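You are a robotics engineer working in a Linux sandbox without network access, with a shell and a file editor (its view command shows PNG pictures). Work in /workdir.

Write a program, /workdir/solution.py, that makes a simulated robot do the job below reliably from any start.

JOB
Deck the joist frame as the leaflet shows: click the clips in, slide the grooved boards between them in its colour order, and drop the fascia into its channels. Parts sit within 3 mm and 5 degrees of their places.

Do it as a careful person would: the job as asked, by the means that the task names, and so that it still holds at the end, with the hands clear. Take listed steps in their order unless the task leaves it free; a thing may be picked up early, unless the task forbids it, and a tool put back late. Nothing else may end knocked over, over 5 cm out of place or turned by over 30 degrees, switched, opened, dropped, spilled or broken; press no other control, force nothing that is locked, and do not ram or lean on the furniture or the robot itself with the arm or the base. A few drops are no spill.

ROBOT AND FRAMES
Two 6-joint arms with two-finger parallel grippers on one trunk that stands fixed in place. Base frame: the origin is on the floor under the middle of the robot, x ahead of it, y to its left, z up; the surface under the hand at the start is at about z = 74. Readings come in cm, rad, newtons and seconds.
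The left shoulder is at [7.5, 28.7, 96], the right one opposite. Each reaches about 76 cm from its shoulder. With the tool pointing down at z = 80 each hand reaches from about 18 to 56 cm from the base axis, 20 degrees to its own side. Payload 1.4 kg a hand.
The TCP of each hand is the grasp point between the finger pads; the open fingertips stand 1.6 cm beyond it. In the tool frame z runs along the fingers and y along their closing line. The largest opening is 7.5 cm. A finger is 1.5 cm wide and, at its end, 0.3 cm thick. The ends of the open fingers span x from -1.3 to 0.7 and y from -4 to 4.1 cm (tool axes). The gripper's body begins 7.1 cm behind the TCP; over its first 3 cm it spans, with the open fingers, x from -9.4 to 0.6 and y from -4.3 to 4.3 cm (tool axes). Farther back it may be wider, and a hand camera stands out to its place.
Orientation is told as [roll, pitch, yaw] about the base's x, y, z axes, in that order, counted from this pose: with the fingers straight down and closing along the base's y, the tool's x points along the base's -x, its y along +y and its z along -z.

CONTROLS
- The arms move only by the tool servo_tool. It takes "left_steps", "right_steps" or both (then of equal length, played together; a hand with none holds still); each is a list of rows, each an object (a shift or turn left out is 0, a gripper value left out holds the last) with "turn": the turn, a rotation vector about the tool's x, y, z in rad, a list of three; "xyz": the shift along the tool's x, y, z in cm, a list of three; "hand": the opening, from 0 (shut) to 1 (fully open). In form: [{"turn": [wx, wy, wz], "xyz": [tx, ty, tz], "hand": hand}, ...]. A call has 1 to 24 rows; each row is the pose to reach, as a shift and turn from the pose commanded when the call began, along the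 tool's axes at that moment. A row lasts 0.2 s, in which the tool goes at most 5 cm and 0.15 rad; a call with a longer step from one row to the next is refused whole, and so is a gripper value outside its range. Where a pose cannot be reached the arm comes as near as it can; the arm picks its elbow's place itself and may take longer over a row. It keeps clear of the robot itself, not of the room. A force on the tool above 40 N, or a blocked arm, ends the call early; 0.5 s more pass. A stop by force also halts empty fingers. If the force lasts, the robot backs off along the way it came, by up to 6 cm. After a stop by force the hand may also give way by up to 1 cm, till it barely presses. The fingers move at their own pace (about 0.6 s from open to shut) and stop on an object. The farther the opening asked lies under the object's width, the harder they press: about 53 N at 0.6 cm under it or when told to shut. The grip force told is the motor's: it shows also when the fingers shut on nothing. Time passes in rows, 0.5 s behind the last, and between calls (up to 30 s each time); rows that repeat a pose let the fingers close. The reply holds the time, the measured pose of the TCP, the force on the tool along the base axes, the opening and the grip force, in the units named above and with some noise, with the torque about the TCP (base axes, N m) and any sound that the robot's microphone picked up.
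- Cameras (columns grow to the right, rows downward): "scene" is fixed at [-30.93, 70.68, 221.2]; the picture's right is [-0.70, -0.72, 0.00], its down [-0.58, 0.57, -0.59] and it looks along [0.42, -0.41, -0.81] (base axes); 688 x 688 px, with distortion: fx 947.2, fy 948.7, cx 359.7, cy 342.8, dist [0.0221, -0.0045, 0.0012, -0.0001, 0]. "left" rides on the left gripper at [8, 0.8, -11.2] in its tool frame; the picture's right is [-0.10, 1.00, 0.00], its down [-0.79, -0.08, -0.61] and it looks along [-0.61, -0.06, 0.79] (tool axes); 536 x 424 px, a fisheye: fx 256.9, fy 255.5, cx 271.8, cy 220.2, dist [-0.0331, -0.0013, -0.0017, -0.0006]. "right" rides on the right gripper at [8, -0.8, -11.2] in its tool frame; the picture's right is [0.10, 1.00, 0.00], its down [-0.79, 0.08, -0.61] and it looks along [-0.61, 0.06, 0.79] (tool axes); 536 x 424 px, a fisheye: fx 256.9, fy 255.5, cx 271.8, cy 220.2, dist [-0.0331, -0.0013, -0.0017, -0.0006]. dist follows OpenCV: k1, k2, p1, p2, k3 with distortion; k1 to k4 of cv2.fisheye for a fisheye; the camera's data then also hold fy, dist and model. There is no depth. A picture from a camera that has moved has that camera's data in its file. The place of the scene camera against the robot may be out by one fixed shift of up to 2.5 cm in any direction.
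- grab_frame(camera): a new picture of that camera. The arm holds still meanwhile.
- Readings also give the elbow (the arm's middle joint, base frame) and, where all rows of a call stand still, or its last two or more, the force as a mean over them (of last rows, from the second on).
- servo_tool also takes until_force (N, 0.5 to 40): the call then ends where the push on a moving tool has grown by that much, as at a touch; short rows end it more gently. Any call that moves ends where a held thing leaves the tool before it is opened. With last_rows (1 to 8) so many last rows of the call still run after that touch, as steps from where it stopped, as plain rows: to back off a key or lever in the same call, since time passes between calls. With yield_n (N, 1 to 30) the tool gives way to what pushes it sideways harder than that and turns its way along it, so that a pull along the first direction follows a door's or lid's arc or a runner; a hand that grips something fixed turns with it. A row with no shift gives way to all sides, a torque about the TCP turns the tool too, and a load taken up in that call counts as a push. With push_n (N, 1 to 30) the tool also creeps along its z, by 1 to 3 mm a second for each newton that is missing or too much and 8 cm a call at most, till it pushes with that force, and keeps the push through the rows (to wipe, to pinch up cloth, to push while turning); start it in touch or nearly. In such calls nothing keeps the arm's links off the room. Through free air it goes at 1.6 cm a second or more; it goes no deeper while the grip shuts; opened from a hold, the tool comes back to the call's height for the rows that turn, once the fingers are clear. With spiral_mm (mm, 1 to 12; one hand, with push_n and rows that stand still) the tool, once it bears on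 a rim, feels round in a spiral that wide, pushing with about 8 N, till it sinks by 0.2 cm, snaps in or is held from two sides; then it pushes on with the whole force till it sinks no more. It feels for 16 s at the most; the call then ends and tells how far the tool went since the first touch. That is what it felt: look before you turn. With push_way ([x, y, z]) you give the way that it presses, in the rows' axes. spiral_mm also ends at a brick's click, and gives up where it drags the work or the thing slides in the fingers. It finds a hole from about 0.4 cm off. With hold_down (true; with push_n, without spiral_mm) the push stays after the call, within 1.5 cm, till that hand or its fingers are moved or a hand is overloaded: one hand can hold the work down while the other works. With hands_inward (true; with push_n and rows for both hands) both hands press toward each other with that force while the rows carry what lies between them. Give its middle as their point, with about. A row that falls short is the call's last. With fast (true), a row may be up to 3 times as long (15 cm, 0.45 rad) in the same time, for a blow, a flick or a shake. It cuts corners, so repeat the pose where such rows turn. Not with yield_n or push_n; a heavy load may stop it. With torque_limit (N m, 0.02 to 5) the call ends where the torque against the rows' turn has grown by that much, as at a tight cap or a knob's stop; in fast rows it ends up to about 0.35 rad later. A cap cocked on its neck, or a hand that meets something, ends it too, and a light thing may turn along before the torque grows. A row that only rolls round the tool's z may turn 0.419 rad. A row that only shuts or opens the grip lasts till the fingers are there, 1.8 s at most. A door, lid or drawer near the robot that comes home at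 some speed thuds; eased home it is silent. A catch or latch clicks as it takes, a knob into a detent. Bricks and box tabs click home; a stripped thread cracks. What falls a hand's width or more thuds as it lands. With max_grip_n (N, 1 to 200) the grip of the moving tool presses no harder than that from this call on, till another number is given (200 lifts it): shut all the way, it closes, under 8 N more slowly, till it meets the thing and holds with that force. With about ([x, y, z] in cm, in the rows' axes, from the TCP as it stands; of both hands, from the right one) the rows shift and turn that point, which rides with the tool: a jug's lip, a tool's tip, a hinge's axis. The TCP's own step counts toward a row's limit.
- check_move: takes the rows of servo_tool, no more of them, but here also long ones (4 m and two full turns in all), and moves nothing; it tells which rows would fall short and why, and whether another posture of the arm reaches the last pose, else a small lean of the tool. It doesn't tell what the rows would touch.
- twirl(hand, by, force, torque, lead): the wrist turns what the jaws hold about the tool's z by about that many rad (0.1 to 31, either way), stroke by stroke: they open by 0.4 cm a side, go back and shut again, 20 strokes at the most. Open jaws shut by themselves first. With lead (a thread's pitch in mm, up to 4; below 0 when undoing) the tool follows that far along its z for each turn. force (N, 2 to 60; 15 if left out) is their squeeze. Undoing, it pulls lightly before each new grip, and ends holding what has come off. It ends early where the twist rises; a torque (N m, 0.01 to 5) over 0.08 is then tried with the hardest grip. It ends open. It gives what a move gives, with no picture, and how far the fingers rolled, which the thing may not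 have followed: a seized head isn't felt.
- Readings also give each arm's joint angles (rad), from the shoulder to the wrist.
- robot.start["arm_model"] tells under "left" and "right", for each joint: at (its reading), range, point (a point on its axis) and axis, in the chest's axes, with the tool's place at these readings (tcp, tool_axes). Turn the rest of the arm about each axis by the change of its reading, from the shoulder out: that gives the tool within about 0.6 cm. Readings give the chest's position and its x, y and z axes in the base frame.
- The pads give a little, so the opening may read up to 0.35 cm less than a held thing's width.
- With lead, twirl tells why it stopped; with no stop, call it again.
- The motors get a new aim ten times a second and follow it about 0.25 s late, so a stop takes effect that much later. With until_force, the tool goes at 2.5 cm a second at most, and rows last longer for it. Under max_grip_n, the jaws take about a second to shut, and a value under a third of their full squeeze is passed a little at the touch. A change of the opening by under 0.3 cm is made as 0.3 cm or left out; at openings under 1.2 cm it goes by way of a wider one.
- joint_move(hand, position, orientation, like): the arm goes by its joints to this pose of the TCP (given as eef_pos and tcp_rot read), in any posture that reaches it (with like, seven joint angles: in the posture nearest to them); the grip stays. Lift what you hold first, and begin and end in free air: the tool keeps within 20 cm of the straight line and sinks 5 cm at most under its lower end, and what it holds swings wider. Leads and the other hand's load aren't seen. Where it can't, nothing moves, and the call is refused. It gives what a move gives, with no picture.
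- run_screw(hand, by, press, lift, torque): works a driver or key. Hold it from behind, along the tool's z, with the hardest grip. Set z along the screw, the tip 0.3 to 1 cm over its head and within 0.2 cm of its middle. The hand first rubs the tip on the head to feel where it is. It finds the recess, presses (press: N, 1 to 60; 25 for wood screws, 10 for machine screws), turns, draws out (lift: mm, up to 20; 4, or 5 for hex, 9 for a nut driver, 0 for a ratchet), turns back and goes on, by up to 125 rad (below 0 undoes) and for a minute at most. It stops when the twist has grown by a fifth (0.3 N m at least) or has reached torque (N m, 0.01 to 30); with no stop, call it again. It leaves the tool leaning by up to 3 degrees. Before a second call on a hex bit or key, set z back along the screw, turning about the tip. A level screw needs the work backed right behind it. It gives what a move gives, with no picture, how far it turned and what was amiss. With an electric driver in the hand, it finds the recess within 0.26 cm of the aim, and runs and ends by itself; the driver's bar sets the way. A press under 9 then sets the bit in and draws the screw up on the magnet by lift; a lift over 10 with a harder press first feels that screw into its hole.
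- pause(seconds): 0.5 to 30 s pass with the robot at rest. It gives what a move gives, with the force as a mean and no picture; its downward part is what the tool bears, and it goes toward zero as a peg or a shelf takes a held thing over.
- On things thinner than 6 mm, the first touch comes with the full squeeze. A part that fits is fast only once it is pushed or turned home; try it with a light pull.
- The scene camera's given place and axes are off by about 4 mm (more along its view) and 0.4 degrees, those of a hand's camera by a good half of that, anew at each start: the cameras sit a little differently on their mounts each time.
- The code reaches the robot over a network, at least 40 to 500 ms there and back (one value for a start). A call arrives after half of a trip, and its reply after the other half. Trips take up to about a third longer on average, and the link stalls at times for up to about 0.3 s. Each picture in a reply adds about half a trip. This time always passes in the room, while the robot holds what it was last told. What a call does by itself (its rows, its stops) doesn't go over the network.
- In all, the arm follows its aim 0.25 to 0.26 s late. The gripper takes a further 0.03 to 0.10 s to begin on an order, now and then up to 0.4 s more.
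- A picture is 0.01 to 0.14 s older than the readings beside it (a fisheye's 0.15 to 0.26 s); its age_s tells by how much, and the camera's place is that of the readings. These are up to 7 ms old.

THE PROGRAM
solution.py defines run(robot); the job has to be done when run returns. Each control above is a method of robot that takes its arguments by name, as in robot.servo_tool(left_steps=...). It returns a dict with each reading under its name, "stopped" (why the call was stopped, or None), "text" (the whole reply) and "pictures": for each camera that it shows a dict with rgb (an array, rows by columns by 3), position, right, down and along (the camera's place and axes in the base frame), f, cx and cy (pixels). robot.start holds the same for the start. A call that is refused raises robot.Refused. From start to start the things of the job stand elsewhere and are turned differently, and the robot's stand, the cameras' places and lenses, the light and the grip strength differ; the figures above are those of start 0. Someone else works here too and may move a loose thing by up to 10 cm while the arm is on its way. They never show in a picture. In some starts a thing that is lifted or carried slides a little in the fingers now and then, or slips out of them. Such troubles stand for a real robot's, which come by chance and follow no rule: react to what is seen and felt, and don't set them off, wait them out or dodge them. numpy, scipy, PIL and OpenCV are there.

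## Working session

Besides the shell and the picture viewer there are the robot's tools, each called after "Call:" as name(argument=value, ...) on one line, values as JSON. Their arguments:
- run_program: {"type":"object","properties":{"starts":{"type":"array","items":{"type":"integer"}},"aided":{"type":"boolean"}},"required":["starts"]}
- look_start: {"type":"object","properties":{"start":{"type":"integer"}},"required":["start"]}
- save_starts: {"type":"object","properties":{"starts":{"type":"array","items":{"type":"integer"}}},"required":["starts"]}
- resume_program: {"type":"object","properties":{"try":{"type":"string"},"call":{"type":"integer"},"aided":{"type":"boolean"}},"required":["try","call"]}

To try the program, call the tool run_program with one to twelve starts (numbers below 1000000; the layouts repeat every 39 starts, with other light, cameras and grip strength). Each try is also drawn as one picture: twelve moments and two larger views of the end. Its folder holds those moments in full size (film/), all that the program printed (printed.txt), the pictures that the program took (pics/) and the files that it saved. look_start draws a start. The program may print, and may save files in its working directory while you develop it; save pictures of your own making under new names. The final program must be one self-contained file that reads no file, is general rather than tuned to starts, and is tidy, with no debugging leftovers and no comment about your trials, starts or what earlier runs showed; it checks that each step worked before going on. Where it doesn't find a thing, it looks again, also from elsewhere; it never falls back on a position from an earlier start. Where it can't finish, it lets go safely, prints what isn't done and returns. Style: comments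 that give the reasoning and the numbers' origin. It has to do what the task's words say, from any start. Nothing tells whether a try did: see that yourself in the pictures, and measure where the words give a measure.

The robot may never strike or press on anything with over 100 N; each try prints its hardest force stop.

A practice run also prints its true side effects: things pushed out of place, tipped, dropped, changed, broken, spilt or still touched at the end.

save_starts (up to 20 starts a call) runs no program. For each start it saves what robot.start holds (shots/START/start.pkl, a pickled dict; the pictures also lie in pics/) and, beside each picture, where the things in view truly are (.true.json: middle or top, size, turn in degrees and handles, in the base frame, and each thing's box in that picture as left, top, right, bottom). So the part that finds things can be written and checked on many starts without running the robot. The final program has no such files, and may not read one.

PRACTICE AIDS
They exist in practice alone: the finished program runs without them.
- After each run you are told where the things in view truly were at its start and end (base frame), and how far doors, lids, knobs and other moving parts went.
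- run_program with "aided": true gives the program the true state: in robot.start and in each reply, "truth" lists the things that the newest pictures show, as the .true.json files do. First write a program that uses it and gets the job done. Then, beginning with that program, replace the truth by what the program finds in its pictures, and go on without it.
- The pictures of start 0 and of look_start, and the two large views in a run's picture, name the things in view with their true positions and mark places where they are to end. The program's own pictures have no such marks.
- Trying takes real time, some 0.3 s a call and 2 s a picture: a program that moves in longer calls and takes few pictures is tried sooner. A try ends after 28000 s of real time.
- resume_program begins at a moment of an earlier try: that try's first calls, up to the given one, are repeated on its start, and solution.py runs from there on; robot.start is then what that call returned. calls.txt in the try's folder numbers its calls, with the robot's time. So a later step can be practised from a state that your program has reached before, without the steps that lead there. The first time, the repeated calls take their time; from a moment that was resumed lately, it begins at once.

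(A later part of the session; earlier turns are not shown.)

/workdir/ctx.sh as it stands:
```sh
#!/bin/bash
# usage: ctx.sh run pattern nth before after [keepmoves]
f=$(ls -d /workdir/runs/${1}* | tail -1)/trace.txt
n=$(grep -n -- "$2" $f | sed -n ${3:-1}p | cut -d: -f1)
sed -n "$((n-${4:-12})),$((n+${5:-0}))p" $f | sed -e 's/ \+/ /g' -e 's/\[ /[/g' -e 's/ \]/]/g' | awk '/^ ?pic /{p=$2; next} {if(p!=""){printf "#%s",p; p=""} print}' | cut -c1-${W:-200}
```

Call:
run_program(starts=[11,15,37,0,1,7,9,12,16,22,26,34], aided=true)

```text
start 11: the program ran to its end; ended at 887 s after 463 calls; force stops 0; side effects: none; picture: runs/030_start11/film.png
truly, at the start (base frame, cm): grey grooved board middle [63.3, 19.1, 75.2], turned -89.0 degrees; beige grooved board middle [62.1, 28.2, 75.2], turned -77.0 degrees; red grooved board middle [40.1, 16.9, 75.2], turned 21.0 degrees; white fascia board middle [38.4, -32.1, 77.7], turned -67.0 degrees; black deck clip middle [51.4, -29.6, 76.6], turned -88.0 degrees; black deck clip middle [51.5, -33.4, 76.6], turned -88.0 degrees; black deck clip middle [51.6, -37.2, 76.6], turned -88.0 degrees; black deck clip middle [51.7, -41.0, 76.6], turned -88.0 degrees; black deck clip middle [56.4, -29.5, 76.6], turned -88.0 degrees; black deck clip middle [56.5, -33.3, 76.6], turned -88.0 degrees; black deck clip middle [56.6, -37.1, 76.6], turned -88.0 degrees; black deck clip middle [56.7, -40.9, 76.6], turned -88.0 degrees; folded blue t-shirt middle [49.8, -70.2, 77.1], turned -89.0 degrees; folded blue t-shirt middle [50.1, -69.8, 75.0], turned -91.0 degrees
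truly, at the end (base frame, cm): grey grooved board middle [58.2, 1.4, 80.2], turned -90.0 degrees; beige grooved board middle [58.3, -4.9, 80.2], turned -90.0 degrees; red grooved board middle [58.2, -11.4, 80.2], turned 90.0 degrees; white fascia board middle [48.7, -4.9, 77.7], turned 90.0 degrees; black deck clip middle [63.2, 4.6, 79.6], turned -90.0 degrees; black deck clip middle [63.2, -1.8, 79.6], turned -91.0 degrees; black deck clip middle [63.2, -14.6, 79.6], turned -90.0 degrees; black deck clip middle [53.2, -14.6, 79.6], turned -91.0 degrees; black deck clip middle [63.2, -8.2, 79.6], turned -90.0 degrees; black deck clip middle [53.2, 4.6, 79.6], turned -90.0 degrees; black deck clip middle [53.2, -1.8, 79.6], turned -91.0 degrees; black deck clip middle [53.2, -8.2, 79.6], turned -90.0 degrees; clip holder middle [53.3, -35.2, 75.0], turned -88.0 degrees; orange border piece middle [52.2, 43.9, 75.1], turned -1.0 degrees; brown border piece middle [52.2, 50.5, 75.1], turned 1.0 degrees
! rim
! rim
! rim
! rim
! rim
! rim
! rim
! 87.9 282.5 the clip does not find its slot
! rim
! 87.9 338.8 the right arm does not reach that far
! []
 139 pics 768s

start 15: the program ran to its end; ended at 729 s after 424 calls; force stops 0; side effects: none; picture: runs/030_start15/film.png
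truly, at the start (base frame, cm): grey grooved board middle [52.3, 16.8, 75.2], turned -98.0 degrees; beige grooved board middle [52.1, 29.4, 75.2], turned -89.0 degrees; red grooved board middle [25.5, 16.5, 75.2], turned -30.0 degrees; white fascia board middle [20.8, -22.6, 77.7], turned -100.0 degrees; black deck clip middle [33.5, -28.6, 76.6], turned -63.0 degrees; black deck clip middle [35.3, -31.9, 76.6], turned -63.0 degrees; black deck clip middle [37.0, -35.3, 76.6], turned -63.0 degrees; black deck clip middle [38.7, -38.7, 76.6], turned -63.0 degrees; black deck clip middle [38.0, -26.3, 76.6], turned -63.0 degrees; black deck clip middle [39.7, -29.7, 76.6], turned -63.0 degrees; black deck clip middle [41.5, -33.1, 76.6], turned -63.0 degrees; black deck clip middle [43.2, -36.4, 76.6], turned -63.0 degrees; clip holder middle [38.4, -32.5, 75.0], turned -63.0 degrees; deck leaflet middle [66.4, -14.4, 87.3], turned -98.0 degrees; folded blue t-shirt middle [34.7, -70.2, 77.1], turned -89.0 degrees
truly, at the end (base frame, cm): grey grooved board middle [43.3, 1.3, 80.2], turned -90.0 degrees; beige grooved board middle [43.3, -4.9, 80.2], turned -90.0 degrees; red grooved board middle [25.5, 16.5, 75.2], turned -30.0 degrees; white fascia board middle [21.9, -31.8, 77.7], turned -90.0 degrees; black deck clip middle [48.2, 4.6, 79.6], turned -91.0 degrees; black deck clip middle [48.2, -1.8, 79.6], turned -90.0 degrees; black deck clip middle [48.2, -8.2, 79.6], turned -90.0 degrees; black deck clip middle [48.2, -14.6, 79.6], turned -90.0 degrees; black deck clip middle [38.2, 4.6, 79.6], turned -90.0 degrees; black deck clip middle [38.2, -1.8, 79.6], turned -90.0 degrees; black deck clip middle [38.2, -8.2, 79.6], turned -90.0 degrees; black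 deck clip middle [38.2, -14.6, 79.6], turned -90.0 degrees; clip holder middle [38.0, -32.8, 75.0], turned -61.0 degrees; orange border piece middle [37.2, 43.9, 75.1], turned -1.0 degrees; brown border piece middle [37.2, 50.5, 75.1], turned 1.0 degrees; orange border piece middle [53.2, 43.9, 75.1], turned -1.0 degrees
! push again 0.28638630625379236
! push again 0.3071368558069363
! push again 0.3123005889672683
! push again 0.3294052487450525
! push again 0.33698262508374555
! 471.9 405.8 the beige board stops short of the back stop
! push again 0.23965217308217035
! push again 0.23692583989118354
! push again 0.25071531276289427
! push again 0.2271312131734966
! push again 0.2672110694827463
! 521.9 479.9 the beige board stops short of the back stop
! push again 0.28896546025524117
! push again 0.31163342326417975
! push again 0.3229557916510579
! push again 0.3541264425753763
! push again 0.37632974433118704
! 571.8 529.8 the beige board stops short of the back stop
! push again 0.2775294832257753
! push again 0.2905256880641467
! push again 0.3090089530361908
! push again 0.3279846160911344
! push again 0.34516766815646527
! 621.9 579.8 the beige board stops short of the back stop
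! push again 0.25998552847170764
! push again 0.27199800593796475
! push again 0.2895806547839932
! push again 0.2943161718727971
! push again 0.3136875520703626
! 672.1 630.0 the beige board stops short of the back stop
! push again 0.2784052006986446
! push again 0.3132129617539796
! push again 0.3310230568326329
! push again 0.35237265099529047
! push again 0.3681922698247302
! 723.0 680.1 the beige board stops short of the back stop
! ['the beige board']
 115 pics 588s

start 37: the program ran to its end; ended at 472 s after 258 calls; force stops 0; side effects: none; picture: runs/030_start37/film.png
truly, at the start (base frame, cm): grey grooved board middle [50.7, 38.4, 75.2], turned -87.0 degrees; beige grooved board middle [50.1, 49.0, 75.2], turned -89.0 degrees; red grooved board middle [32.1, 39.4, 75.2], turned -136.0 degrees; white fascia board middle [29.0, -14.9, 77.7], turned -98.0 degrees; black deck clip middle [45.7, -4.7, 76.6], turned -88.0 degrees; black deck clip middle [45.8, -8.5, 76.6], turned -88.0 degrees; black deck clip middle [46.0, -12.3, 76.6], turned -88.0 degrees; black deck clip middle [46.1, -16.1, 76.6], turned -88.0 degrees; black deck clip middle [50.7, -4.6, 76.6], turned -88.0 degrees; black deck clip middle [50.8, -8.4, 76.6], turned -88.0 degrees; black deck clip middle [51.0, -12.1, 76.6], turned -88.0 degrees; black deck clip middle [51.1, -15.9, 76.6], turned -88.0 degrees; folded blue t-shirt middle [34.8, -50.2, 77.1], turned -89.0 degrees; folded blue t-shirt middle [35.1, -49.8, 75.0], turned -91.0 degrees; clip holder middle [48.4, -10.3, 75.0], turned -88.0 degrees; deck leaflet middle [69.6, 6.2, 87.3], turned -101.0 degrees
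truly, at the end (base frame, cm): grey grooved board middle [26.5, 18.7, 75.2], turned -90.0 degrees; beige grooved board middle [50.1, 49.0, 75.2], turned -89.0 degrees; red grooved board middle [32.1, 39.4, 75.2], turned -136.0 degrees; white fascia board middle [29.0, -14.9, 77.7], turned -98.0 degrees; black deck clip middle [48.2, 24.6, 79.6], turned -90.0 degrees; black deck clip middle [48.2, 18.2, 79.6], turned -89.0 degrees; black deck clip middle [48.2, 5.4, 79.6], turned -91.0 degrees; black deck clip middle [38.2, 11.8, 79.6], turned -90.0 degrees; black deck clip middle [48.2, 11.8, 79.6], turned -89.0 degrees; black deck clip middle [38.2, 24.6, 79.6], turned -90.0 degrees; black deck clip middle [38.2, 18.2, 79.6], turned -91.0 degrees; black deck clip middle [38.2, 5.4, 79.6], turned -90.0 degrees; folded blue t-shirt middle [34.8, -50.2, 77.1], turned -89.0 degrees; folded blue t-shirt middle [35.1, -49.8, 75.0], turned -91.0 degrees; clip holder middle [47.8, -10.1, 75.0], turned -89.0 degrees
! back out grey board [-5.26  0.86 -2.11]
! back out grey board [-5.11  0.66 -2.05]
! back out grey board [-5.04  0.69 -2.09]
! back out grey board [-5.07  0.23 -1.98]
! 404.9 322.2 the grey board does not show in its lane
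! 417.0 414.5 the grey board does not show in its lane
! 429.1 426.6 the grey board does not show in its lane
! 441.1 438.6 the grey board does not show in its lane
! 453.2 450.7 the grey board does not show in its lane
! 465.2 462.8 the grey board does not show in its lane
! ['the grey board']
 77 pics 429s

start 0: the program ran to its end; ended at 722 s after 405 calls; force stops 0; side effects: none; picture: runs/030_start0/film.png
truly, at the start (base frame, cm): grey grooved board middle [67.3, 26.1, 75.2], turned -98.0 degrees; beige grooved board middle [59.8, 37.0, 75.2], turned -91.0 degrees; red grooved board middle [35.6, 23.7, 75.2], turned 30.0 degrees; white fascia board middle [32.8, -18.6, 77.7], turned -101.0 degrees; black deck clip middle [41.5, -18.4, 76.6], turned -84.0 degrees; black deck clip middle [42.0, -22.2, 76.6], turned -84.0 degrees; black deck clip middle [42.4, -25.9, 76.6], turned -84.0 degrees; black deck clip middle [42.8, -29.7, 76.6], turned -84.0 degrees; black deck clip middle [46.5, -17.8, 76.6], turned -84.0 degrees; black deck clip middle [46.9, -21.6, 76.6], turned -84.0 degrees; black deck clip middle [47.4, -25.4, 76.6], turned -84.0 degrees; black deck clip middle [47.8, -29.1, 76.6], turned -84.0 degrees; clip holder middle [44.7, -23.8, 75.0], turned -84.0 degrees
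truly, at the end (base frame, cm): grey grooved board middle [53.3, 11.4, 80.2], turned -90.0 degrees; beige grooved board middle [53.3, 5.0, 80.2], turned -90.0 degrees; red grooved board middle [53.3, -1.4, 80.2], turned 90.0 degrees; white fascia board middle [43.7, 5.0, 77.7], turned -90.0 degrees; black deck clip middle [58.2, 14.6, 79.6], turned -90.0 degrees; black deck clip middle [58.2, 8.2, 79.6], turned -90.0 degrees; black deck clip middle [58.2, 1.8, 79.6], turned -91.0 degrees; black deck clip middle [58.2, -4.6, 79.6], turned -91.0 degrees; black deck clip middle [48.2, 14.6, 79.6], turned -90.0 degrees; black deck clip middle [48.2, 8.2, 79.6], turned -90.0 degrees; black deck clip middle [48.2, 1.8, 79.6], turned -90.0 degrees; black deck clip middle [48.2, -4.6, 79.6], turned -90.0 degrees; clip holder middle [44.0, -23.8, 75.0], turned -83.0 degrees; orange border piece middle [47.2, 53.9, 75.1], turned -1.0 degrees; folded blue t-shirt middle [44.7, -60.2, 77.1], turned -89.0 degrees
! rim
! back out beige board [-6.13 -0.1  -0.54]
! []
 116 pics 658s

start 1: the program ran to its end; ended at 759 s after 411 calls; force stops 0; side effects: none; picture: runs/030_start1/film.png
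truly, at the start (base frame, cm): grey grooved board middle [54.5, 26.0, 75.2], turned -96.0 degrees; beige grooved board middle [67.2, 35.1, 75.2], turned -98.0 degrees; red grooved board middle [34.0, 25.9, 75.2], turned -14.0 degrees; white fascia board middle [33.8, -10.9, 77.7], turned -68.0 degrees; black deck clip middle [50.3, -13.5, 76.6], turned -98.0 degrees; black deck clip middle [49.8, -17.2, 76.6], turned -98.0 degrees; black deck clip middle [49.2, -21.0, 76.6], turned -98.0 degrees; black deck clip middle [48.7, -24.8, 76.6], turned -98.0 degrees; black deck clip middle [55.3, -14.2, 76.6], turned -98.0 degrees; black deck clip middle [54.7, -17.9, 76.6], turned -98.0 degrees; black deck clip middle [54.2, -21.7, 76.6], turned -98.0 degrees; black deck clip middle [53.7, -25.5, 76.6], turned -98.0 degrees; folded blue t-shirt middle [44.8, -60.2, 77.1], turned -89.0 degrees; folded blue t-shirt middle [45.1, -59.8, 75.0], turned -91.0 degrees; clip holder middle [52.0, -19.5, 75.0], turned -98.0 degrees
truly, at the end (base frame, cm): grey grooved board middle [53.3, 11.5, 80.2], turned -90.0 degrees; beige grooved board middle [53.2, 5.0, 80.2], turned -90.0 degrees; red grooved board middle [53.3, -1.4, 80.2], turned -90.0 degrees; white fascia board middle [43.7, 5.1, 77.7], turned -90.0 degrees; black deck clip middle [58.2, 14.6, 79.6], turned -90.0 degrees; black deck clip middle [58.2, -4.6, 79.6], turned -90.0 degrees; black deck clip middle [58.2, 1.8, 79.6], turned -90.0 degrees; black deck clip middle [48.2, 14.6, 79.6], turned -90.0 degrees; black deck clip middle [58.2, 8.2, 79.6], turned -91.0 degrees; black deck clip middle [48.2, 8.2, 79.6], turned -90.0 degrees; black deck clip middle [48.2, 1.8, 79.6], turned -90.0 degrees; black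 deck clip middle [48.2, -4.6, 79.6], turned -90.0 degrees; clip holder middle [51.1, -19.5, 75.0], turned -98.0 degrees; orange border piece middle [47.2, 53.9, 75.1], turned -1.0 degrees; folded blue t-shirt middle [44.8, -60.2, 77.1], turned -89.0 degrees; folded blue t-shirt middle [45.1, -59.8, 75.0], turned -91.0 degrees
! 81.7 146.8 the right arm does not reach that far
! 81.7 154.4 the frame does not show
! rim
! rim
! []
 125 pics 666s

start 7: the program ran to its end; ended at 1070 s after 609 calls; force stops 0; side effects: none; picture: runs/030_start7/film.png
truly, at the start (base frame, cm): grey grooved board middle [64.2, 30.3, 75.2], turned -96.0 degrees; beige grooved board middle [53.3, 44.6, 75.2], turned 33.0 degrees; red grooved board middle [32.0, 35.9, 75.2], turned 8.0 degrees; white fascia board middle [36.0, -9.5, 77.7], turned -85.0 degrees; black deck clip middle [48.8, -14.7, 76.6], turned -95.0 degrees; black deck clip middle [48.5, -18.5, 76.6], turned -95.0 degrees; black deck clip middle [48.2, -22.3, 76.6], turned -95.0 degrees; black deck clip middle [47.9, -26.1, 76.6], turned -95.0 degrees; black deck clip middle [53.8, -15.1, 76.6], turned -95.0 degrees; black deck clip middle [53.5, -18.9, 76.6], turned -95.0 degrees; black deck clip middle [53.2, -22.7, 76.6], turned -95.0 degrees; black deck clip middle [52.9, -26.5, 76.6], turned -95.0 degrees; folded blue t-shirt middle [44.8, -55.2, 77.1], turned -89.0 degrees; folded blue t-shirt middle [45.1, -54.8, 75.0], turned -91.0 degrees; clip holder middle [50.9, -20.6, 75.0], turned -95.0 degrees
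truly, at the end (base frame, cm): grey grooved board middle [53.3, 16.4, 80.2], turned -90.0 degrees; beige grooved board middle [53.2, 10.0, 80.2], turned 90.0 degrees; red grooved board middle [32.0, 35.9, 75.2], turned 8.0 degrees; white fascia board middle [35.6, -17.4, 77.7], turned -91.0 degrees; black deck clip middle [58.2, 19.6, 79.6], turned -89.0 degrees; black deck clip middle [58.2, 13.2, 79.6], turned -89.0 degrees; black deck clip middle [48.2, 19.6, 79.6], turned -90.0 degrees; black deck clip middle [58.2, 0.4, 79.6], turned -90.0 degrees; black deck clip middle [48.2, 13.2, 79.6], turned -90.0 degrees; black deck clip middle [48.2, 6.8, 79.6], turned -90.0 degrees; black deck clip middle [48.2, 0.4, 79.6], turned -90.0 degrees; black deck clip middle [58.2, 6.8, 79.6], turned -90.0 degrees; clip holder middle [50.0, -20.5, 75.0], turned -94.0 degrees; folded blue t-shirt middle [44.8, -55.2, 77.1], turned -89.0 degrees; folded blue t-shirt middle [45.1, -54.8, 75.0], turned -91.0 degrees; orange border piece middle [47.2, 58.9, 75.1], turned -1.0 degrees
! 168.1 186.7 the frame does not show
! 168.1 188.3 the frame does not show
! 168.1 235.0 the right arm does not reach that far
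! 442.3 473.1 the frame does not show
! 442.3 474.9 the frame does not show
! 442.3 482.8 the frame does not show
! 442.3 484.4 the frame does not show
! rim
! rim
! back out grey board [-6.21  0.07 -1.43]
! push again 0.3224100416065738
! push again 0.3199528395379918
! push again 0.2899757776695111
! push again 0.28992315953641956
! push again 0.2815210884396322
! 795.5 728.4 the beige board stops short of the back stop
! push again 0.2707702126460365
! push again 0.2560283214877028
! push again 0.24378128757606987
! push again 0.22984610165889485
! push again 0.21220895218283076
! 848.6 805.8 the beige board stops short of the back stop
! push again 0.285094709520191
! push again 0.2882130671156329
! push again 0.28324630256975425
! push again 0.26275050252495014
! push again 0.2558008872190527
! 902.6 858.8 the beige board stops short of the back stop
! push again 0.3012366506956745
! push again 0.2954211646267737
! push again 0.28758328487425366
! push again 0.286681920518566
! push again 0.27480842561205954
! 956.3 912.8 the beige board stops short of the back stop
! push again 0.25643115479262235
! push again 0.2431981062493751
! push again 0.23226342563181923
! push again 0.22288445963922854
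! push again 0.19775116617456767
! 1010.3 966.5 the beige board stops short of the back stop
! push again 0.2774353623294168
! push again 0.264026285631104
! push again 0.2604209390533967
! push again 0.2466083418357936
! push again 0.23490222276271489
! 1063.1 1020.5 the beige board stops short of the back stop
! ['the beige board']
 167 pics 840s

start 9: the program ran to its end; ended at 57 s after 40 calls; force stops 0; side effects: none; picture: runs/030_start9/film.png
truly, at the start (base frame, cm): grey grooved board middle [49.5, 36.5, 75.2], turned -71.0 degrees; beige grooved board middle [49.6, 50.0, 75.2], turned -93.0 degrees; red grooved board middle [29.5, 42.3, 75.2], turned -18.0 degrees; white fascia board middle [29.9, -3.2, 77.7], turned -103.0 degrees; black deck clip middle [42.5, -11.9, 76.6], turned -61.0 degrees; black deck clip middle [44.3, -15.3, 76.6], turned -61.0 degrees; black deck clip middle [46.1, -18.6, 76.6], turned -61.0 degrees; black deck clip middle [47.9, -22.0, 76.6], turned -61.0 degrees; black deck clip middle [46.9, -9.5, 76.6], turned -61.0 degrees; black deck clip middle [48.7, -12.9, 76.6], turned -61.0 degrees; black deck clip middle [50.5, -16.2, 76.6], turned -61.0 degrees; black deck clip middle [52.3, -19.6, 76.6], turned -61.0 degrees; folded blue t-shirt middle [39.7, -50.2, 77.1], turned -89.0 degrees; folded blue t-shirt middle [40.0, -49.8, 75.0], turned -91.0 degrees; clip holder middle [47.4, -15.8, 75.0], turned -61.0 degrees
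truly, at the end (base frame, cm): grey grooved board middle [49.5, 36.5, 75.2], turned -71.0 degrees; beige grooved board middle [49.6, 50.0, 75.2], turned -93.0 degrees; red grooved board middle [29.5, 42.3, 75.2], turned -18.0 degrees; white fascia board middle [29.9, -3.2, 77.7], turned -103.0 degrees; black deck clip middle [42.1, -10.6, 77.8], turned -61.0 degrees; black deck clip middle [44.2, -15.4, 76.6], turned -61.0 degrees; black deck clip middle [46.1, -18.7, 76.6], turned -61.0 degrees; black deck clip middle [47.9, -22.0, 76.6], turned -61.0 degrees; black deck clip middle [46.7, -9.6, 76.6], turned -61.0 degrees; black deck clip middle [48.5, -12.9, 76.6], turned -61.0 degrees; black deck clip middle [50.4, -16.2, 76.6], turned -61.0 degrees; black deck clip middle [52.3, -19.6, 76.6], turned -61.0 degrees; clip holder middle [47.3, -15.8, 75.0], turned -61.0 degrees; folded blue t-shirt middle [39.7, -50.2, 77.1], turned -89.0 degrees; folded blue t-shirt middle [40.0, -49.8, 75.0], turned -91.0 degrees
! 10.9 26.9 the frame does not show
! 10.9 31.5 the frame does not show
! 10.9 32.8 the frame does not show
! 10.9 37.2 the frame does not show
! 10.9 38.7 the frame does not show
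! 10.9 43.2 the frame does not show
! ['clip 1']
 16 pics 79s

start 12: the program ran to its end; ended at 68 s after 40 calls; force stops 0; side effects: none; picture: runs/030_start12/film.png
truly, at the start (base frame, cm): grey grooved board middle [68.7, 27.1, 75.2], turned -94.0 degrees; beige grooved board middle [59.2, 36.4, 75.2], turned -79.0 degrees; red grooved board middle [34.8, 27.7, 75.2], turned -10.0 degrees; white fascia board middle [40.2, -30.4, 77.7], turned -111.0 degrees; black deck clip middle [50.8, -21.2, 76.6], turned -92.0 degrees; black deck clip middle [50.7, -25.0, 76.6], turned -92.0 degrees; black deck clip middle [50.5, -28.8, 76.6], turned -92.0 degrees; black deck clip middle [50.4, -32.6, 76.6], turned -92.0 degrees; black deck clip middle [55.8, -21.4, 76.6], turned -92.0 degrees; black deck clip middle [55.7, -25.1, 76.6], turned -92.0 degrees; black deck clip middle [55.5, -28.9, 76.6], turned -92.0 degrees; black deck clip middle [55.4, -32.7, 76.6], turned -92.0 degrees; clip holder middle [53.1, -27.0, 75.0], turned -92.0 degrees; folded blue t-shirt middle [44.7, -60.2, 77.1], turned -89.0 degrees; folded blue t-shirt middle [45.0, -59.8, 75.0], turned -91.0 degrees
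truly, at the end (base frame, cm): grey grooved board middle [68.7, 27.1, 75.2], turned -94.0 degrees; beige grooved board middle [59.2, 36.4, 75.2], turned -79.0 degrees; red grooved board middle [34.8, 27.7, 75.2], turned -10.0 degrees; white fascia board middle [40.2, -30.4, 77.7], turned -111.0 degrees; black deck clip middle [50.7, -21.2, 76.6], turned -92.0 degrees; black deck clip middle [50.6, -25.0, 76.6], turned -92.0 degrees; black deck clip middle [50.5, -28.8, 76.6], turned -92.0 degrees; black deck clip middle [50.4, -32.6, 76.6], turned -92.0 degrees; black deck clip middle [58.2, -4.6, 79.8], turned -92.0 degrees; black deck clip middle [55.6, -25.1, 76.6], turned -92.0 degrees; black deck clip middle [55.5, -28.9, 76.6], turned -92.0 degrees; black deck clip middle [55.4, -32.7, 76.6], turned -92.0 degrees; clip holder middle [53.1, -27.0, 75.0], turned -92.0 degrees; orange border piece middle [47.2, 53.9, 75.1], turned -1.0 degrees; folded blue t-shirt middle [44.7, -60.2, 77.1], turned -89.0 degrees; folded blue t-shirt middle [45.0, -59.8, 75.0], turned -91.0 degrees
! 50.9 45.6 the frame does not show
! 53.0 45.6 the frame does not show
! 55.0 45.6 the frame does not show
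! 57.2 45.6 the frame does not show
! 59.3 45.6 the frame does not show
! 61.4 45.6 the frame does not show
! ['clip 1']
 16 pics 77s

start 16: the program ran to its end; ended at 408 s after 223 calls; force stops 0; side effects: none; picture: runs/030_start16/film.png
truly, at the start (base frame, cm): grey grooved board middle [65.9, 17.6, 75.2], turned -80.0 degrees; beige grooved board middle [57.1, 28.8, 75.2], turned -91.0 degrees; red grooved board middle [36.0, 13.6, 75.2], turned 161.0 degrees; white fascia board middle [32.4, -34.8, 77.7], turned -88.0 degrees; black deck clip middle [41.5, -30.0, 76.6], turned -56.0 degrees; black deck clip middle [43.7, -33.2, 76.6], turned -56.0 degrees; black deck clip middle [45.8, -36.3, 76.6], turned -56.0 degrees; black deck clip middle [47.9, -39.5, 76.6], turned -56.0 degrees; black deck clip middle [45.7, -27.2, 76.6], turned -56.0 degrees; black deck clip middle [47.8, -30.4, 76.6], turned -56.0 degrees; black deck clip middle [49.9, -33.5, 76.6], turned -56.0 degrees; black deck clip middle [52.1, -36.7, 76.6], turned -56.0 degrees; clip holder middle [46.8, -33.3, 75.0], turned -56.0 degrees
truly, at the end (base frame, cm): grey grooved board middle [65.9, 17.6, 75.2], turned -80.0 degrees; beige grooved board middle [57.1, 28.8, 75.2], turned -91.0 degrees; red grooved board middle [36.0, 13.6, 75.2], turned 161.0 degrees; white fascia board middle [32.4, -34.8, 77.7], turned -88.0 degrees; black deck clip middle [58.2, -1.8, 79.6], turned -91.0 degrees; black deck clip middle [58.2, -8.2, 79.6], turned -91.0 degrees; black deck clip middle [58.2, -14.6, 79.6], turned -90.0 degrees; black deck clip middle [48.2, 4.6, 79.6], turned -90.0 degrees; black deck clip middle [48.2, -1.8, 79.6], turned -90.0 degrees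; black deck clip middle [48.2, -8.2, 79.6], turned -90.0 degrees; black deck clip middle [58.2, 4.6, 79.6], turned -91.0 degrees; black deck clip middle [48.2, -14.6, 79.6], turned -90.0 degrees; clip holder middle [46.3, -33.3, 75.0], turned -56.0 degrees; orange border piece middle [47.2, 43.9, 75.1], turned -1.0 degrees; brown border piece middle [47.2, 50.5, 75.1], turned 1.0 degrees; brown border piece middle [47.2, 57.1, 75.1], turned 1.0 degrees
! rim
! 315.2 309.5 the grey board is not where it was
! 332.2 326.8 the grey board is not where it was
! 349.6 343.9 the grey board is not where it was
! 366.5 361.1 the grey board is not where it was
! 383.9 378.2 the grey board is not where it was
! 401.0 395.4 the grey board is not where it was
! ['the grey board']
 73 pics 362s

start 22: the program ran to its end; ended at 496 s after 269 calls; force stops 0; side effects: none; picture: runs/030_start22/film.png
truly, at the start (base frame, cm): grey grooved board middle [44.4, 20.9, 75.2], turned -96.0 degrees; beige grooved board middle [43.7, 30.4, 75.2], turned -89.0 degrees; red grooved board middle [22.4, 25.3, 75.2], turned 7.0 degrees; white fascia board middle [26.7, -27.6, 77.7], turned -122.0 degrees; black deck clip middle [43.2, -26.1, 76.6], turned -86.0 degrees; black deck clip middle [43.4, -29.9, 76.6], turned -86.0 degrees; black deck clip middle [43.7, -33.7, 76.6], turned -86.0 degrees; black deck clip middle [44.0, -37.5, 76.6], turned -86.0 degrees; black deck clip middle [48.2, -25.8, 76.6], turned -86.0 degrees; black deck clip middle [48.4, -29.6, 76.6], turned -86.0 degrees; black deck clip middle [48.7, -33.4, 76.6], turned -86.0 degrees; black deck clip middle [49.0, -37.2, 76.6], turned -86.0 degrees; clip holder middle [46.1, -31.7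, 75.0], turned -86.0 degrees
truly, at the end (base frame, cm): grey grooved board middle [43.2, 6.4, 80.2], turned -90.0 degrees; beige grooved board middle [43.3, 0.1, 80.2], turned -90.0 degrees; red grooved board middle [22.1, 24.3, 75.2], turned 0.0 degrees; white fascia board middle [26.7, -27.6, 77.7], turned -122.0 degrees; black deck clip middle [48.2, 3.2, 79.6], turned -91.0 degrees; black deck clip middle [48.2, 9.6, 79.6], turned -91.0 degrees; black deck clip middle [48.2, -3.2, 79.6], turned -90.0 degrees; black deck clip middle [48.2, -9.6, 79.6], turned -90.0 degrees; black deck clip middle [38.2, 9.6, 79.6], turned -90.0 degrees; black deck clip middle [38.2, 3.2, 79.6], turned -90.0 degrees; black deck clip middle [38.2, -3.2, 79.6], turned -90.0 degrees; black deck clip middle [38.2, -9.6, 79.6], turned -90.0 degrees; clip holder middle [45.5, -31.7, 75.0], turned -86.0 degrees; orange border piece middle [37.2, 48.9, 75.1], turned -1.0 degrees; brown border piece middle [37.2, 55.5, 75.1], turned 1.0 degrees; orange border piece middle [53.2, 48.9, 75.1], turned -1.0 degrees
! 480.8 471.0 the fingers do not get astride the red board
! 487.4 491.1 no hand can move the red board to a better place
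! 487.4 491.1 no hand can move the red board to a better place
! 487.4 491.1 no hand can move the red board to a better place
! 487.4 491.1 no hand can move the red board to a better place
! 487.4 491.1 no hand can move the red board to a better place
! ['the red board']
 84 pics 467s

start 26: the program ran to its end; ended at 724 s after 352 calls; force stops 0; side effects: none; picture: runs/030_start26/film.png
truly, at the start (base frame, cm): grey grooved board middle [55.2, 37.1, 75.2], turned -82.0 degrees; beige grooved board middle [58.4, 49.8, 75.2], turned -94.0 degrees; red grooved board middle [33.6, 31.2, 75.2], turned -10.0 degrees; white fascia board middle [27.7, -5.3, 77.7], turned -71.0 degrees; black deck clip middle [40.4, -5.4, 76.6], turned -98.0 degrees; black deck clip middle [39.8, -9.2, 76.6], turned -98.0 degrees; black deck clip middle [39.2, -13.0, 76.6], turned -98.0 degrees; black deck clip middle [38.7, -16.7, 76.6], turned -98.0 degrees; black deck clip middle [45.3, -6.2, 76.6], turned -98.0 degrees; black deck clip middle [44.7, -9.9, 76.6], turned -98.0 degrees; black deck clip middle [44.2, -13.7, 76.6], turned -98.0 degrees; black deck clip middle [43.6, -17.5, 76.6], turned -98.0 degrees; folded blue t-shirt middle [39.7, -50.2, 77.1], turned -89.0 degrees; folded blue t-shirt middle [40.0, -49.8, 75.0], turned -91.0 degrees; clip holder middle [42.0, -11.5, 75.0], turned -98.0 degrees
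truly, at the end (base frame, cm): grey grooved board middle [48.2, 21.4, 80.2], turned -90.0 degrees; beige grooved board middle [48.2, 14.9, 80.2], turned -90.0 degrees; red grooved board middle [48.2, 8.6, 80.2], turned 90.0 degrees; white fascia board middle [38.8, 15.0, 77.7], turned -90.0 degrees; black deck clip middle [53.2, 24.6, 79.6], turned -90.0 degrees; black deck clip middle [53.2, 11.8, 79.6], turned -89.0 degrees; black deck clip middle [43.2, 24.6, 79.6], turned -89.0 degrees; black deck clip middle [43.2, 5.4, 79.6], turned -90.0 degrees; black deck clip middle [53.2, 18.2, 79.6], turned -90.0 degrees; black deck clip middle [53.2, 5.4, 79.6], turned -90.0 degrees; black deck clip middle [43.2, 18.2, 79.6], turned -90.0 degrees; black deck clip middle [43.2, 11.8, 79.6], turned -90.0 degrees; clip holder middle [41.4, -11.1, 75.0], turned -99.0 degrees; folded blue t-shirt middle [39.7, -50.2, 77.1], turned -89.0 degrees; folded blue t-shirt middle [40.0, -49.8, 75.0], turned -91.0 degrees
! rim
! []
 104 pics 607s

start 34: the program ran to its end; ended at 176 s after 105 calls; force stops 0; side effects: none; picture: runs/030_start34/film.png
truly, at the start (base frame, cm): grey grooved board middle [51.4, 32.9, 75.2], turned -87.0 degrees; beige grooved board middle [62.9, 42.4, 75.2], turned -78.0 degrees; red grooved board middle [29.2, 39.0, 75.2], turned 24.0 degrees; white fascia board middle [26.5, -7.3, 77.7], turned -91.0 degrees; black deck clip middle [41.1, -15.3, 76.6], turned -104.0 degrees; black deck clip middle [40.2, -18.9, 76.6], turned -104.0 degrees; black deck clip middle [39.3, -22.6, 76.6], turned -104.0 degrees; black deck clip middle [38.3, -26.3, 76.6], turned -104.0 degrees; black deck clip middle [46.0, -16.5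, 76.6], turned -104.0 degrees; black deck clip middle [45.0, -20.2, 76.6], turned -104.0 degrees; black deck clip middle [44.1, -23.8, 76.6], turned -104.0 degrees; black deck clip middle [43.2, -27.5, 76.6], turned -104.0 degrees; folded blue t-shirt middle [39.8, -55.2, 77.1], turned -89.0 degrees; folded blue t-shirt middle [40.1, -54.8, 75.0], turned -91.0 degrees; clip holder middle [42.2, -21.4, 75.0], turned -104.0 degrees
truly, at the end (base frame, cm): grey grooved board middle [51.4, 32.9, 75.2], turned -87.0 degrees; beige grooved board middle [62.9, 42.4, 75.2], turned -78.0 degrees; red grooved board middle [29.2, 39.0, 75.2], turned 24.0 degrees; white fascia board middle [26.5, -7.3, 77.7], turned -91.0 degrees; black deck clip middle [53.2, 19.6, 79.6], turned -90.0 degrees; black deck clip middle [40.0, -18.7, 76.6], turned -104.0 degrees; black deck clip middle [39.1, -22.4, 76.6], turned -103.0 degrees; black deck clip middle [37.9, -24.6, 77.8], turned -103.0 degrees; black deck clip middle [53.2, 13.2, 79.6], turned -89.0 degrees; black deck clip middle [44.8, -19.8, 76.6], turned -104.0 degrees; black deck clip middle [44.0, -23.5, 76.6], turned -103.0 degrees; black deck clip middle [43.1, -27.2, 76.6], turned -101.0 degrees; clip holder middle [42.0, -21.1, 75.0], turned -103.0 degrees; folded blue t-shirt middle [39.8, -55.2, 77.1], turned -89.0 degrees; folded blue t-shirt middle [40.1, -54.8, 75.0], turned -91.0 degrees; orange border piece middle [42.2, 58.9, 75.1], turned -1.0 degrees
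! 105.5 126.0 the frame does not show
! 105.5 130.5 the frame does not show
! 105.5 138.4 the frame does not show
! 105.5 146.5 the frame does not show
! 105.5 154.4 the frame does not show
! 105.5 162.0 the frame does not show
! ['clip 3']
 36 pics 186s
```

```bash
cd /workdir; for r in 9 12 34 7 1; do echo == $r; grep -B2 "BAD" runs/030_start$r/trace.txt | grep -v "^--" | grep -v " [lr] t=" | sed -e 's/ \+/ /g' | cut -c1-110 | paste - - - | head -5; done
```

```text
== 9
 pic 7 right	 clip 0.85/48 moved [-0.03 0.01 -0.01] [ 0.04 -0.04 -0.04]	 frame 0.91/201 BAD offset [ 0.47 -1.37 -1.03] twist [-3.91 2.6 0.94]
 pic 9 right	 clip 0.96/48 moved [-0.03 0.01 -0.02] [0.06 0.6 0.18]	 frame 0.94/199 BAD offset [ 0.41 -1.3 -1.02] twist [-3.99 2.49 0.99]
 pic 10 right	 clip 0.96/47 moved [ 0.02 -0. 0.02] [ 0.1 -0.53 -0.11]	 frame 0.97/203 BAD offset [ 0.41 -1.3 -1.02] twist [-3.99 2.49 0.99]
 pic 12 right	 clip 0.96/48 moved [-0.04 0. -0.03] [0.05 0.78 0.06]	 frame 0.91/197 BAD offset [ 0.48 -1.4 -1. ] twist [-3.9 2.48 0.91]
 pic 13 right	 clip 0.96/47 moved [ 0.02 -0. 0.02] [ 0.03 -0.75 -0.08]	 frame 0.98/202 BAD offset [ 0.48 -1.4 -1. ] twist [-3.9 2.48 0.91]
== 12
 pic 10 left	 frame 0.95/173 BAD offset [ 0. 0.22 -0.85] twist [ 0.62 4.62 -1.76]	 pic 11 left
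 frame 0.94/173 BAD offset [ 0. 0.22 -0.85] twist [ 0.62 4.62 -1.76]	 pic 12 left	 frame 0.96/173 BAD offset [ 0. 0.22 -0.85] twist [ 0.62 4.62 -1.76]
 pic 13 left	 frame 0.95/173 BAD offset [ 0. 0.22 -0.85] twist [ 0.62 4.62 -1.76]	 pic 14 left
 frame 0.94/173 BAD offset [ 0. 0.22 -0.85] twist [ 0.62 4.62 -1.76]	 pic 15 left	 frame 0.95/173 BAD offset [ 0. 0.22 -0.85] twist [ 0.62 4.62 -1.76]
== 34
 pic 21 right	 clip 0.79/48 moved [ 0.03 0.01 -0.05] [0.07 0.83 0.27]	 frame 0.91/182 BAD offset [ 0.58 -1.22 -1.03] twist [-3.76 2.74 1.79]
 pic 23 right	 clip 0.96/47 moved [ 0.03 0. -0. ] [ 0.04 -0.47 0.06]	 frame 0.91/180 BAD offset [ 0.52 -1.2 -1.1 ] twist [-3.62 2.48 2.15]
 pic 26 right	 clip 0.96/48 moved [0.06 0. 0.03] [ 0.15 -1.19 0.04]	 frame 0.92/176 BAD offset [ 0.45 -1.2 -1.1 ] twist [-3.59 2.33 2.21]
 pic 29 right	 clip 0.85/48 moved [0.04 0. 0.01] [-0. -0.85 0.06]	 frame 0.87/185 BAD offset [ 0.57 -1.31 -1.08] twist [-3.66 2.27 2.04]
 pic 32 right	 clip 0.96/47 moved [ 0.05 -0. 0.01] [ 0.04 -1.02 0.07]	 frame 0.91/185 BAD offset [ 0.61 -1.33 -1.04] twist [-3.7 2.31 1.88]
== 7
 pic 32 right	 clip 1.00/46 moved [ 0.04 0.01 -0.01] [ 0.02 -0.25 0.18]	 frame 0.92/167 BAD offset [-0.68 -0.24 0.48] twist [ 4.11 -0.75 1.89]
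 pic 33 right	 clip 1.00/46 moved [ 0.05 0. -0.01] [-0.11 -0.5 0.07]	 frame 0.45/132 BAD offset [-0.68 -0.24 0.48] twist [ 4.11 -0.75 1.89]
 pic 78 right	 clip 0.98/49 moved [ 0.04 0. -0.03] [ 0.03 0.15 -0.04]	 frame 0.88/225 BAD offset [-1.27 -0.46 -0.14] twist [4.33 0.01 0.59]
 pic 79 right	 clip 0.98/49 moved [ 0.03 0. -0. ] [ 0.1 -0.62 -0.02]	 frame 0.91/205 BAD offset [-1.27 -0.46 -0.14] twist [4.33 0.01 0.59]
 pic 83 right	 clip 0.86/49 moved [ 0. -0. -0.01] [-0.03 0.18 0.07]	 frame 0.94/228 BAD offset [-1.42 -0.26 -0.4 ] twist [3.72 0.5 1.14]
== 1
 pic 29 right	 clip 0.98/47 moved [ 0.02 0.01 -0. ] [-0.1 -0.29 -0.08]	 frame 0.86/216 BAD offset [ 0.2 -1.07 -0.89] twist [-1.73 3.5 2.63]
```

```bash
cd /workdir && W=175 ./ctx.sh 030_start1/ "Setback" 1 16 22
```

```text
grep: /workdir/runs/030_start1/trace.txt/trace.txt: Not a directory
sed: invalid option -- '1'
Usage: sed [OPTION]... {script-only-if-no-other-script} [input-file]...

  -n, --quiet, --silent
                 suppress automatic printing of pattern space
      --debug
                 annotate program execution
  -e script, --expression=script
                 add the script to the commands to be executed
  -f script-file, --file=script-file
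                 add the contents of script-file to the commands to be executed
  --follow-symlinks
                 follow symlinks when processing in place
  -i[SUFFIX], --in-place[=SUFFIX]
                 edit files in place (makes backup if SUFFIX supplied)
  -l N, --line-length=N
                 specify the desired line-wrap length for the 'l' command
  --posix
                 disable all GNU extensions.
  -E, -r, --regexp-extended
                 use extended regular expressions in the script
                 (for portability use POSIX -E).
  -s, --separate
                 consider files as separate rather than as a single,
                 continuous long stream.
      --sandbox
                 operate in sandbox mode (disable e/r/w commands).
  -u, --unbuffered
                 load minimal amounts of data from the input files and flush
                 the output buffers more often
  -z, --null-data
                 separate lines by NUL characters
      --help     display this help and exit
      --version  output version information and exit

If no -e, --expression, -f, or --file option is given, then the first
non-option argument is taken as the sed script to interpret.  All
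remaining arguments are names of input files; if no input files are
specified, then the standard input is read.

GNU sed home page: <https://www.gnu.org/software/sed/>.
General help using GNU software: <https://www.gnu.org/gethelp/>.
```

```bash
cd /workdir && for r in 11 7; do grep "HOP\|Setback" runs/030_start$r/trace.txt | cut -c1-60 | head -16; done; W=175 ./ctx.sh 030_start11 "! rim" 1 22 12
```

```text
HOP ('seat', (-2.5, 5.7)) right 30 (-5.0, 3.2)
HOP ('slot', (-5.0, 3.2)) left 45 (5.0, 9.6)
HOP ('seat', (-2.5, 1.9)) right 35 (5.0, -9.6)
HOP ('slot', (5.0, -9.6)) right 50 (5.0, 3.2)
HOP ('seat', (2.5, 5.7)) right 35 (5.0, -3.2)
Setback: the clip does not find its slot.
HOP ('seat', (-2.5, -1.9)) right 30 (5.0, -9.6)
Setback: the right arm does not reach that far.
HOP ('slot', (-5.0, -3.2)) right 35 (5.0, -9.6)
HOP ('seat', (2.5, 1.9)) right 30 (-5.0, 3.2)
HOP ('slot', (-5.0, 3.2)) left 35 (-5.0, 9.6)
HOP ('seat', (2.5, -1.9)) right 30 (-5.0, 3.2)
HOP ('seat', (2.5, -5.7)) right 30 (-5.0, -3.2)
HOP ('seat', (-2.5, -5.7)) right 25 (-5.0, -9.6)
HOP ('seat', (-2.5, 5.7)) right 30 (-5.0, -9.6)
HOP ('slot', (-5.0, -9.6)) left 30 (5.0, 9.6)
HOP ('seat', (-2.5, 1.9)) right 30 (-5.0, -9.6)
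HOP ('slot', (-5.0, -9.6)) left 30 (5.0, 3.2)
HOP ('seat', (2.5, -5.7)) right 50 (5.0, -3.2)
Setback: the frame does not show.
Setback: the frame does not show.
HOP ('seat', (-2.5, -5.7)) right 35 (5.0, -9.6)
Setback: the right arm does not reach that far.
HOP ('slot', (-5.0, -9.6)) left 35 (5.0, -9.6)
HOP ('seat', (-2.5, -1.9)) right 30 (-5.0, -9.6)
HOP ('slot', (-5.0, -9.6)) left 30 (-5.0, 9.6)
HOP ('seat', (2.5, 5.7)) right 30 (-5.0, -9.6)
HOP ('slot', (-5.0, -9.6)) left 30 (-5.0, 3.2)
HOP ('seat', (2.5, 1.9)) right 30 (-5.0, -3.2)
Setback: the frame does not show.
 r t=93.8 n=6 at [50.62 -33.06 80.94] lag [0.24 -0.43 0.34] F [0.5 -0.4 -0.2] gap 1.66/0 
 r t=94.9 n=2 at [50.56 -32.95 80.87] lag [0.2 -0.49 0.26] F [0. 0.1 0.9] gap 1.66/0 
#14 clip holder 1.00/95 moved [-0.02 0.02 0.01] [0.12 -0.05 0.11]
 at [53.9 -34.71 76.] [0. 0. 1.61] twist [1.29 -2.06 0.21]
 r t=96.7 n=3 at [50.59 -32.96 79.2] lag [0.21 -0.55 0.31] F [-0.1 0.8 0.1] gap 1.66/0 
 grasp off [-0.33 -0.07 1.55] [-179.77 35.21 179.6]
 r t=98.2 n=3 at [50.66 -32.88 79.24] lag [0.28 -0.47 0.35] F [0.4 -1. 0.4] gap 0.55/51 
 held [1.31 0. 3.05] [180. -35.38 180.] tip [-0.26 0. 1.59] [180. 35.38 180.]
 r t=100.2 n=6 at [50.36 -32.76 81.5] lag [-0.02 -0.35 -0.39] F [1.7 -0.2 -2.5] gap 0.55/51 
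 r t=103.8 n=14 at [62.8 -14.87 87.25] lag [0.21 -0.41 0.51] F [-0.9 -0.2 0.] gap 0.55/51 
#15 clip 0.90/50 moved [0.12 0. 0.11] [0.14 -0.61 0.04]
 frame 0.99/167 offset [-0.13 -0.03 0.32] twist [1.48 -1.19 0.28]
 clip at [0.32 -0.64 4.9] [0.44 -0.24 0.13]
 r t=107.6 n=13 at [62.61 -14.45 83.57] lag [0.33 -0.42 0.29] F [0.1 0.9 1.1] gap 0.55/51 
#16 clip 0.78/50 moved [0. 0.01 -0.04] [-0.04 0.53 0.06]
 frame 0.94/170 offset [-0.18 -0.04 0.33] twist [1.48 -1.27 0.39]
 clip at [0.05 -0.01 1.4] [-0.23 0.9 -0.05]
 r t=109.9 n=6 at [62.63 -14.44 83.21] lag [0.4 -0.4 1.42] F [-0.5 -1. 5.5] gap 0.55/51 
 clip at [0.14 0.01 1.04] [-0.27 0.62 -0.04]
! rim
 r t=111.4 n=4 at [62.49 -14.51 83.94] lag [0.26 -0.47 -0.35] F [-1.4 0.1 -0.4] gap 0.55/51 
 r t=114.6 n=12 at [62.55 -14.46 84.02] lag [0.37 -0.42 0.48] F [-0.5 -0.6 1.3] gap 0.55/51 
#17 clip 0.86/50 moved [0. 0.01 -0.04] [0.19 1.14 0.23]
 frame 0.94/170 offset [-0.16 -0.03 0.31] twist [1.49 -1.33 0.31]
 clip at [0.08 0.02 1.78] [0.22 1.82 0.2]
 r t=117.1 n=7 at [62.62 -14.46 82.27] lag [0.42 -0.43 0.63] F [-1.6 -1.7 1.9] gap 0.55/51 
 clip at [0.13 0.01 0.05] [0.22 1.82 0.08]
 r t=118.7 n=3 at [62.76 -14.46 82.26] lag [0.56 -0.43 0.62] F [1.4 -0.6 2.7] gap 1.66/0 
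 r t=120.6 n=6 at [61.89 -14.52 84.81] lag [0.27 -0.5 -0.64] F [0.3 0. -0.4] gap 1.66/0 
HOP ('slot', (5.0, -9.6)) right 50 (5.0, 3.2)
 r t=123.2 n=6 at [62.35 -14.82 85.63] lag [0.27 -0.37 -0.45] F [1.7 1. -0.6] gap 1.66/0 
```

```bash
cd /workdir && sed -i 's#f=$(ls -d /workdir/runs/${1}\* | tail -1)/trace.txt#f=/workdir/runs/$1/trace.txt; [ -f $f ] || f=$(ls -d /workdir/runs/${1}* | tail -1)/trace.txt#' ctx.sh; W=150 ./ctx.sh 030_start11 "does not find its" 1 62 8 | grep -v "clip 0\.\|clip 1\.\|frame 0\.\|frame 1\." ; echo; W=200 ./ctx.sh 030_start11 "not reach that" 1 8 6; echo; W=200 ./ctx.sh 030_start7 "not reach that" 1 8 3
```

```text
 clip at [-0.23 -0.17 1.35] [-0.25 1.17 -0.17]
 r t=243.2 n=13 at [62.05 -8.26 83.7] lag [-0.1 0.01 0.22] F [-2.1 -0.9 -0.2] gap 0.55/51 
 clip at [-0.28 -0.1 1.34] [-0.43 -0.05 0.19]
 r t=245.9 n=6 at [62.51 -8.07 83.18] lag [0.32 0.19 1.18] F [-0.4 -0.6 1.2] gap 0.55/51 
 clip at [0.2 0.11 0.88] [0.03 -1.13 0.17]
! rim
 r t=247.7 n=4 at [62.29 -8.14 84.41] lag [0.1 0.12 -0.09] F [-6.7 -3.7 -0.8] gap 0.55/51 
 r t=250.8 n=12 at [62.73 -8.04 85.22] lag [0.26 0.12 1.47] F [-7.7 -3.4 -0.1] gap 0.55/51 
 clip at [0.41 0.09 3.18] [0.68 -2.2 0.04]
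 r t=254.2 n=11 at [62.71 -8.01 83.68] lag [0.48 0.17 1.18] F [0. -0.3 0.4] gap 0.55/51 
 clip at [-0.09 -0.06 1.11] [-0.42 0.33 0.15]
 r t=256.2 n=13 at [62.46 -8.28 85.63] lag [0.42 -0.06 2.83] F [-1.2 0.6 -0.2] gap 0.55/51 ['right hand out of reach, approached as far as the arm can
 swinging 0.31572015873224246
 clip at [0.45 0.26 3.23] [-0.15 0.02 0.09]
 r t=259.3 n=11 at [62.61 -8.01 85.24] lag [-0.03 0.18 1.03] F [0.5 0.2 -1.3] gap 0.55/51 ['right hand out of reach, approached as far as the arm can:
 clip at [-0.04 0.04 2.84] [-0.57 1.19 0.13]
 r t=262.7 n=11 at [62.72 -7.87 83.48] lag [0.2 0.12 1.25] F [-0.8 -1.2 0.4] gap 0.55/51 
 clip at [0.21 0.18 1.17] [-0.2 0.29 0.16]
! rim
 r t=264.2 n=4 at [62.53 -8.02 85.46] lag [0.01 -0.03 0.73] F [4.6 2. 0.1] gap 0.55/51 
 r t=267.4 n=12 at [62.3 -8.24 84.67] lag [-0.19 -0.18 0.71] F [-6.4 -3.1 -0.6] gap 0.55/51 
 clip at [-0.28 -0.41 2.32] [0.2 0.24 0.15]
 r t=270.9 n=12 at [62.48 -7.95 83.99] lag [0.03 -0.05 0.74] F [-6.3 -3.1 0.2] gap 0.55/51 
 clip at [0.26 0.1 1.78] [0.41 0.08 0.37]
 r t=274.7 n=13 at [62.19 -8.09 84.54] lag [-0.02 -0.05 1.31] F [-6.6 -3.7 0.] gap 0.55/51 
 clip at [-0.09 0. 2.18] [-0.05 -0.08 0.51]
 r t=278.3 n=12 at [62.08 -8.09 83.51] lag [-0.19 -0.07 0.87] F [-5.5 -3. -0.7] gap 0.55/51 
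 clip at [-0.14 -0. 1.18] [-0.06 -0.31 0.31]
 r t=280.9 n=6 at [62.74 -7.81 83.39] lag [0.44 0.19 2.05] F [0.6 -1. 2.3] gap 0.55/52 
 clip at [0.58 0.3 1.11] [0.69 -1.89 0.24]
! rim
 r t=282.5 n=4 at [62.25 -8.02 84.06] lag [-0.05 -0.02 0.22] F [-1.6 0.4 -0.4] gap 0.55/51 
Setback: the clip does not find its slot.
! 87.9 282.5 the clip does not find its slot
 r t=284.1 n=4 at [60.15 -8.9 86.07] lag [-0.37 -0.11 -0.74] F [-3.5 -2.1 -1.6] gap 0.55/51 
 clip at [-2.2 -0.75 3.74] [-0.42 0.23 0.37]
 r t=286.4 n=14 at [62.81 -8.16 90.02] lag [0.04 -0.2 5.32] F [1. 0. 1.1] gap 0.55/51 ['right hand out of reach, approached as far as the arm can: row

 r t=333.1 n=3 at [50.68 -37.18 79.19] lag [-0.47 -0.29 0.17] F [1.3 0.2 1.] gap 0.55/51 
 held [1.12 0. 3.04] [180. -30.15 180.] tip [-0.27 0. 1.51] [180. 30.15 180.]
 r t=335.1 n=6 at [50.43 -37.12 81.35] lag [-0.72 -0.23 -0.67] F [1.1 0.5 -1.1] gap 0.55/51 
 r t=338.8 n=15 at [60.08 -15.22 86.2] lag [-0.71 -0.23 -0.49] F [-1.9 -0.6 -0.6] gap 0.55/51 
#59 clip 0.86/50 moved [0.13 0. 0.05] [0.03 -1.68 0.16]
 frame 0.96/198 offset [-0.18 0.01 0.25] twist [1.63 -1.57 0.27]
 clip at [-2.66 -0.59 3.85] [0.22 0.99 0.73]
Setback: the right arm does not reach that far.
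! 87.9 338.8 the right arm does not reach that far
 r t=341.6 n=8 at [52.05 -8.16 86.05] lag [-0.64 -0.12 -0.61] F [1.4 0.7 -0.2] gap 0.55/51 
#60 clip 0.96/49 moved [0.06 0. -0.02] [0.05 -0.22 -0.07]
 frame 0.96/257 offset [-0.18 0.26 0.22] twist [1.82 -1.26 0.28]
 clip at [-0.72 0.13 3.81] [-0.13 2.39 0.6]

 r t=229.5 n=3 at [47.63 -25.12 79.17] lag [-0.21 -0.38 0.46] F [-0.6 1.3 3.2] gap 0.54/61 
 held [1.3 0. 2.97] [180. -35.31 180.] tip [-0.21 0. 1.52] [180. 35.31 180.]
 r t=231.3 n=6 at [47.39 -25.12 81.38] lag [-0.45 -0.38 -0.33] F [0.1 0. -0.3] gap 0.54/60 
 r t=235.0 n=15 at [55.7 -1.07 87.11] lag [-0.24 -0.08 0.44] F [1.9 0.3 0.6] gap 0.54/60 
#41 clip 0.96/50 moved [0.17 -0.01 0.07] [-0.13 -0.98 0.18]
 frame 0.98/202 offset [-0.51 -0.15 0.35] twist [4.58 -1.36 1.32]
 clip at [-2.99 -2.19 4.54] [0.82 2.22 0.3]
Setback: the right arm does not reach that far.
! 168.1 235.0 the right arm does not reach that far
 r t=237.2 n=7 at [47.09 -0.35 86.31] lag [-0.46 -0.35 -0.31] F [0.6 0.7 -0.1] gap 0.54/60 
```

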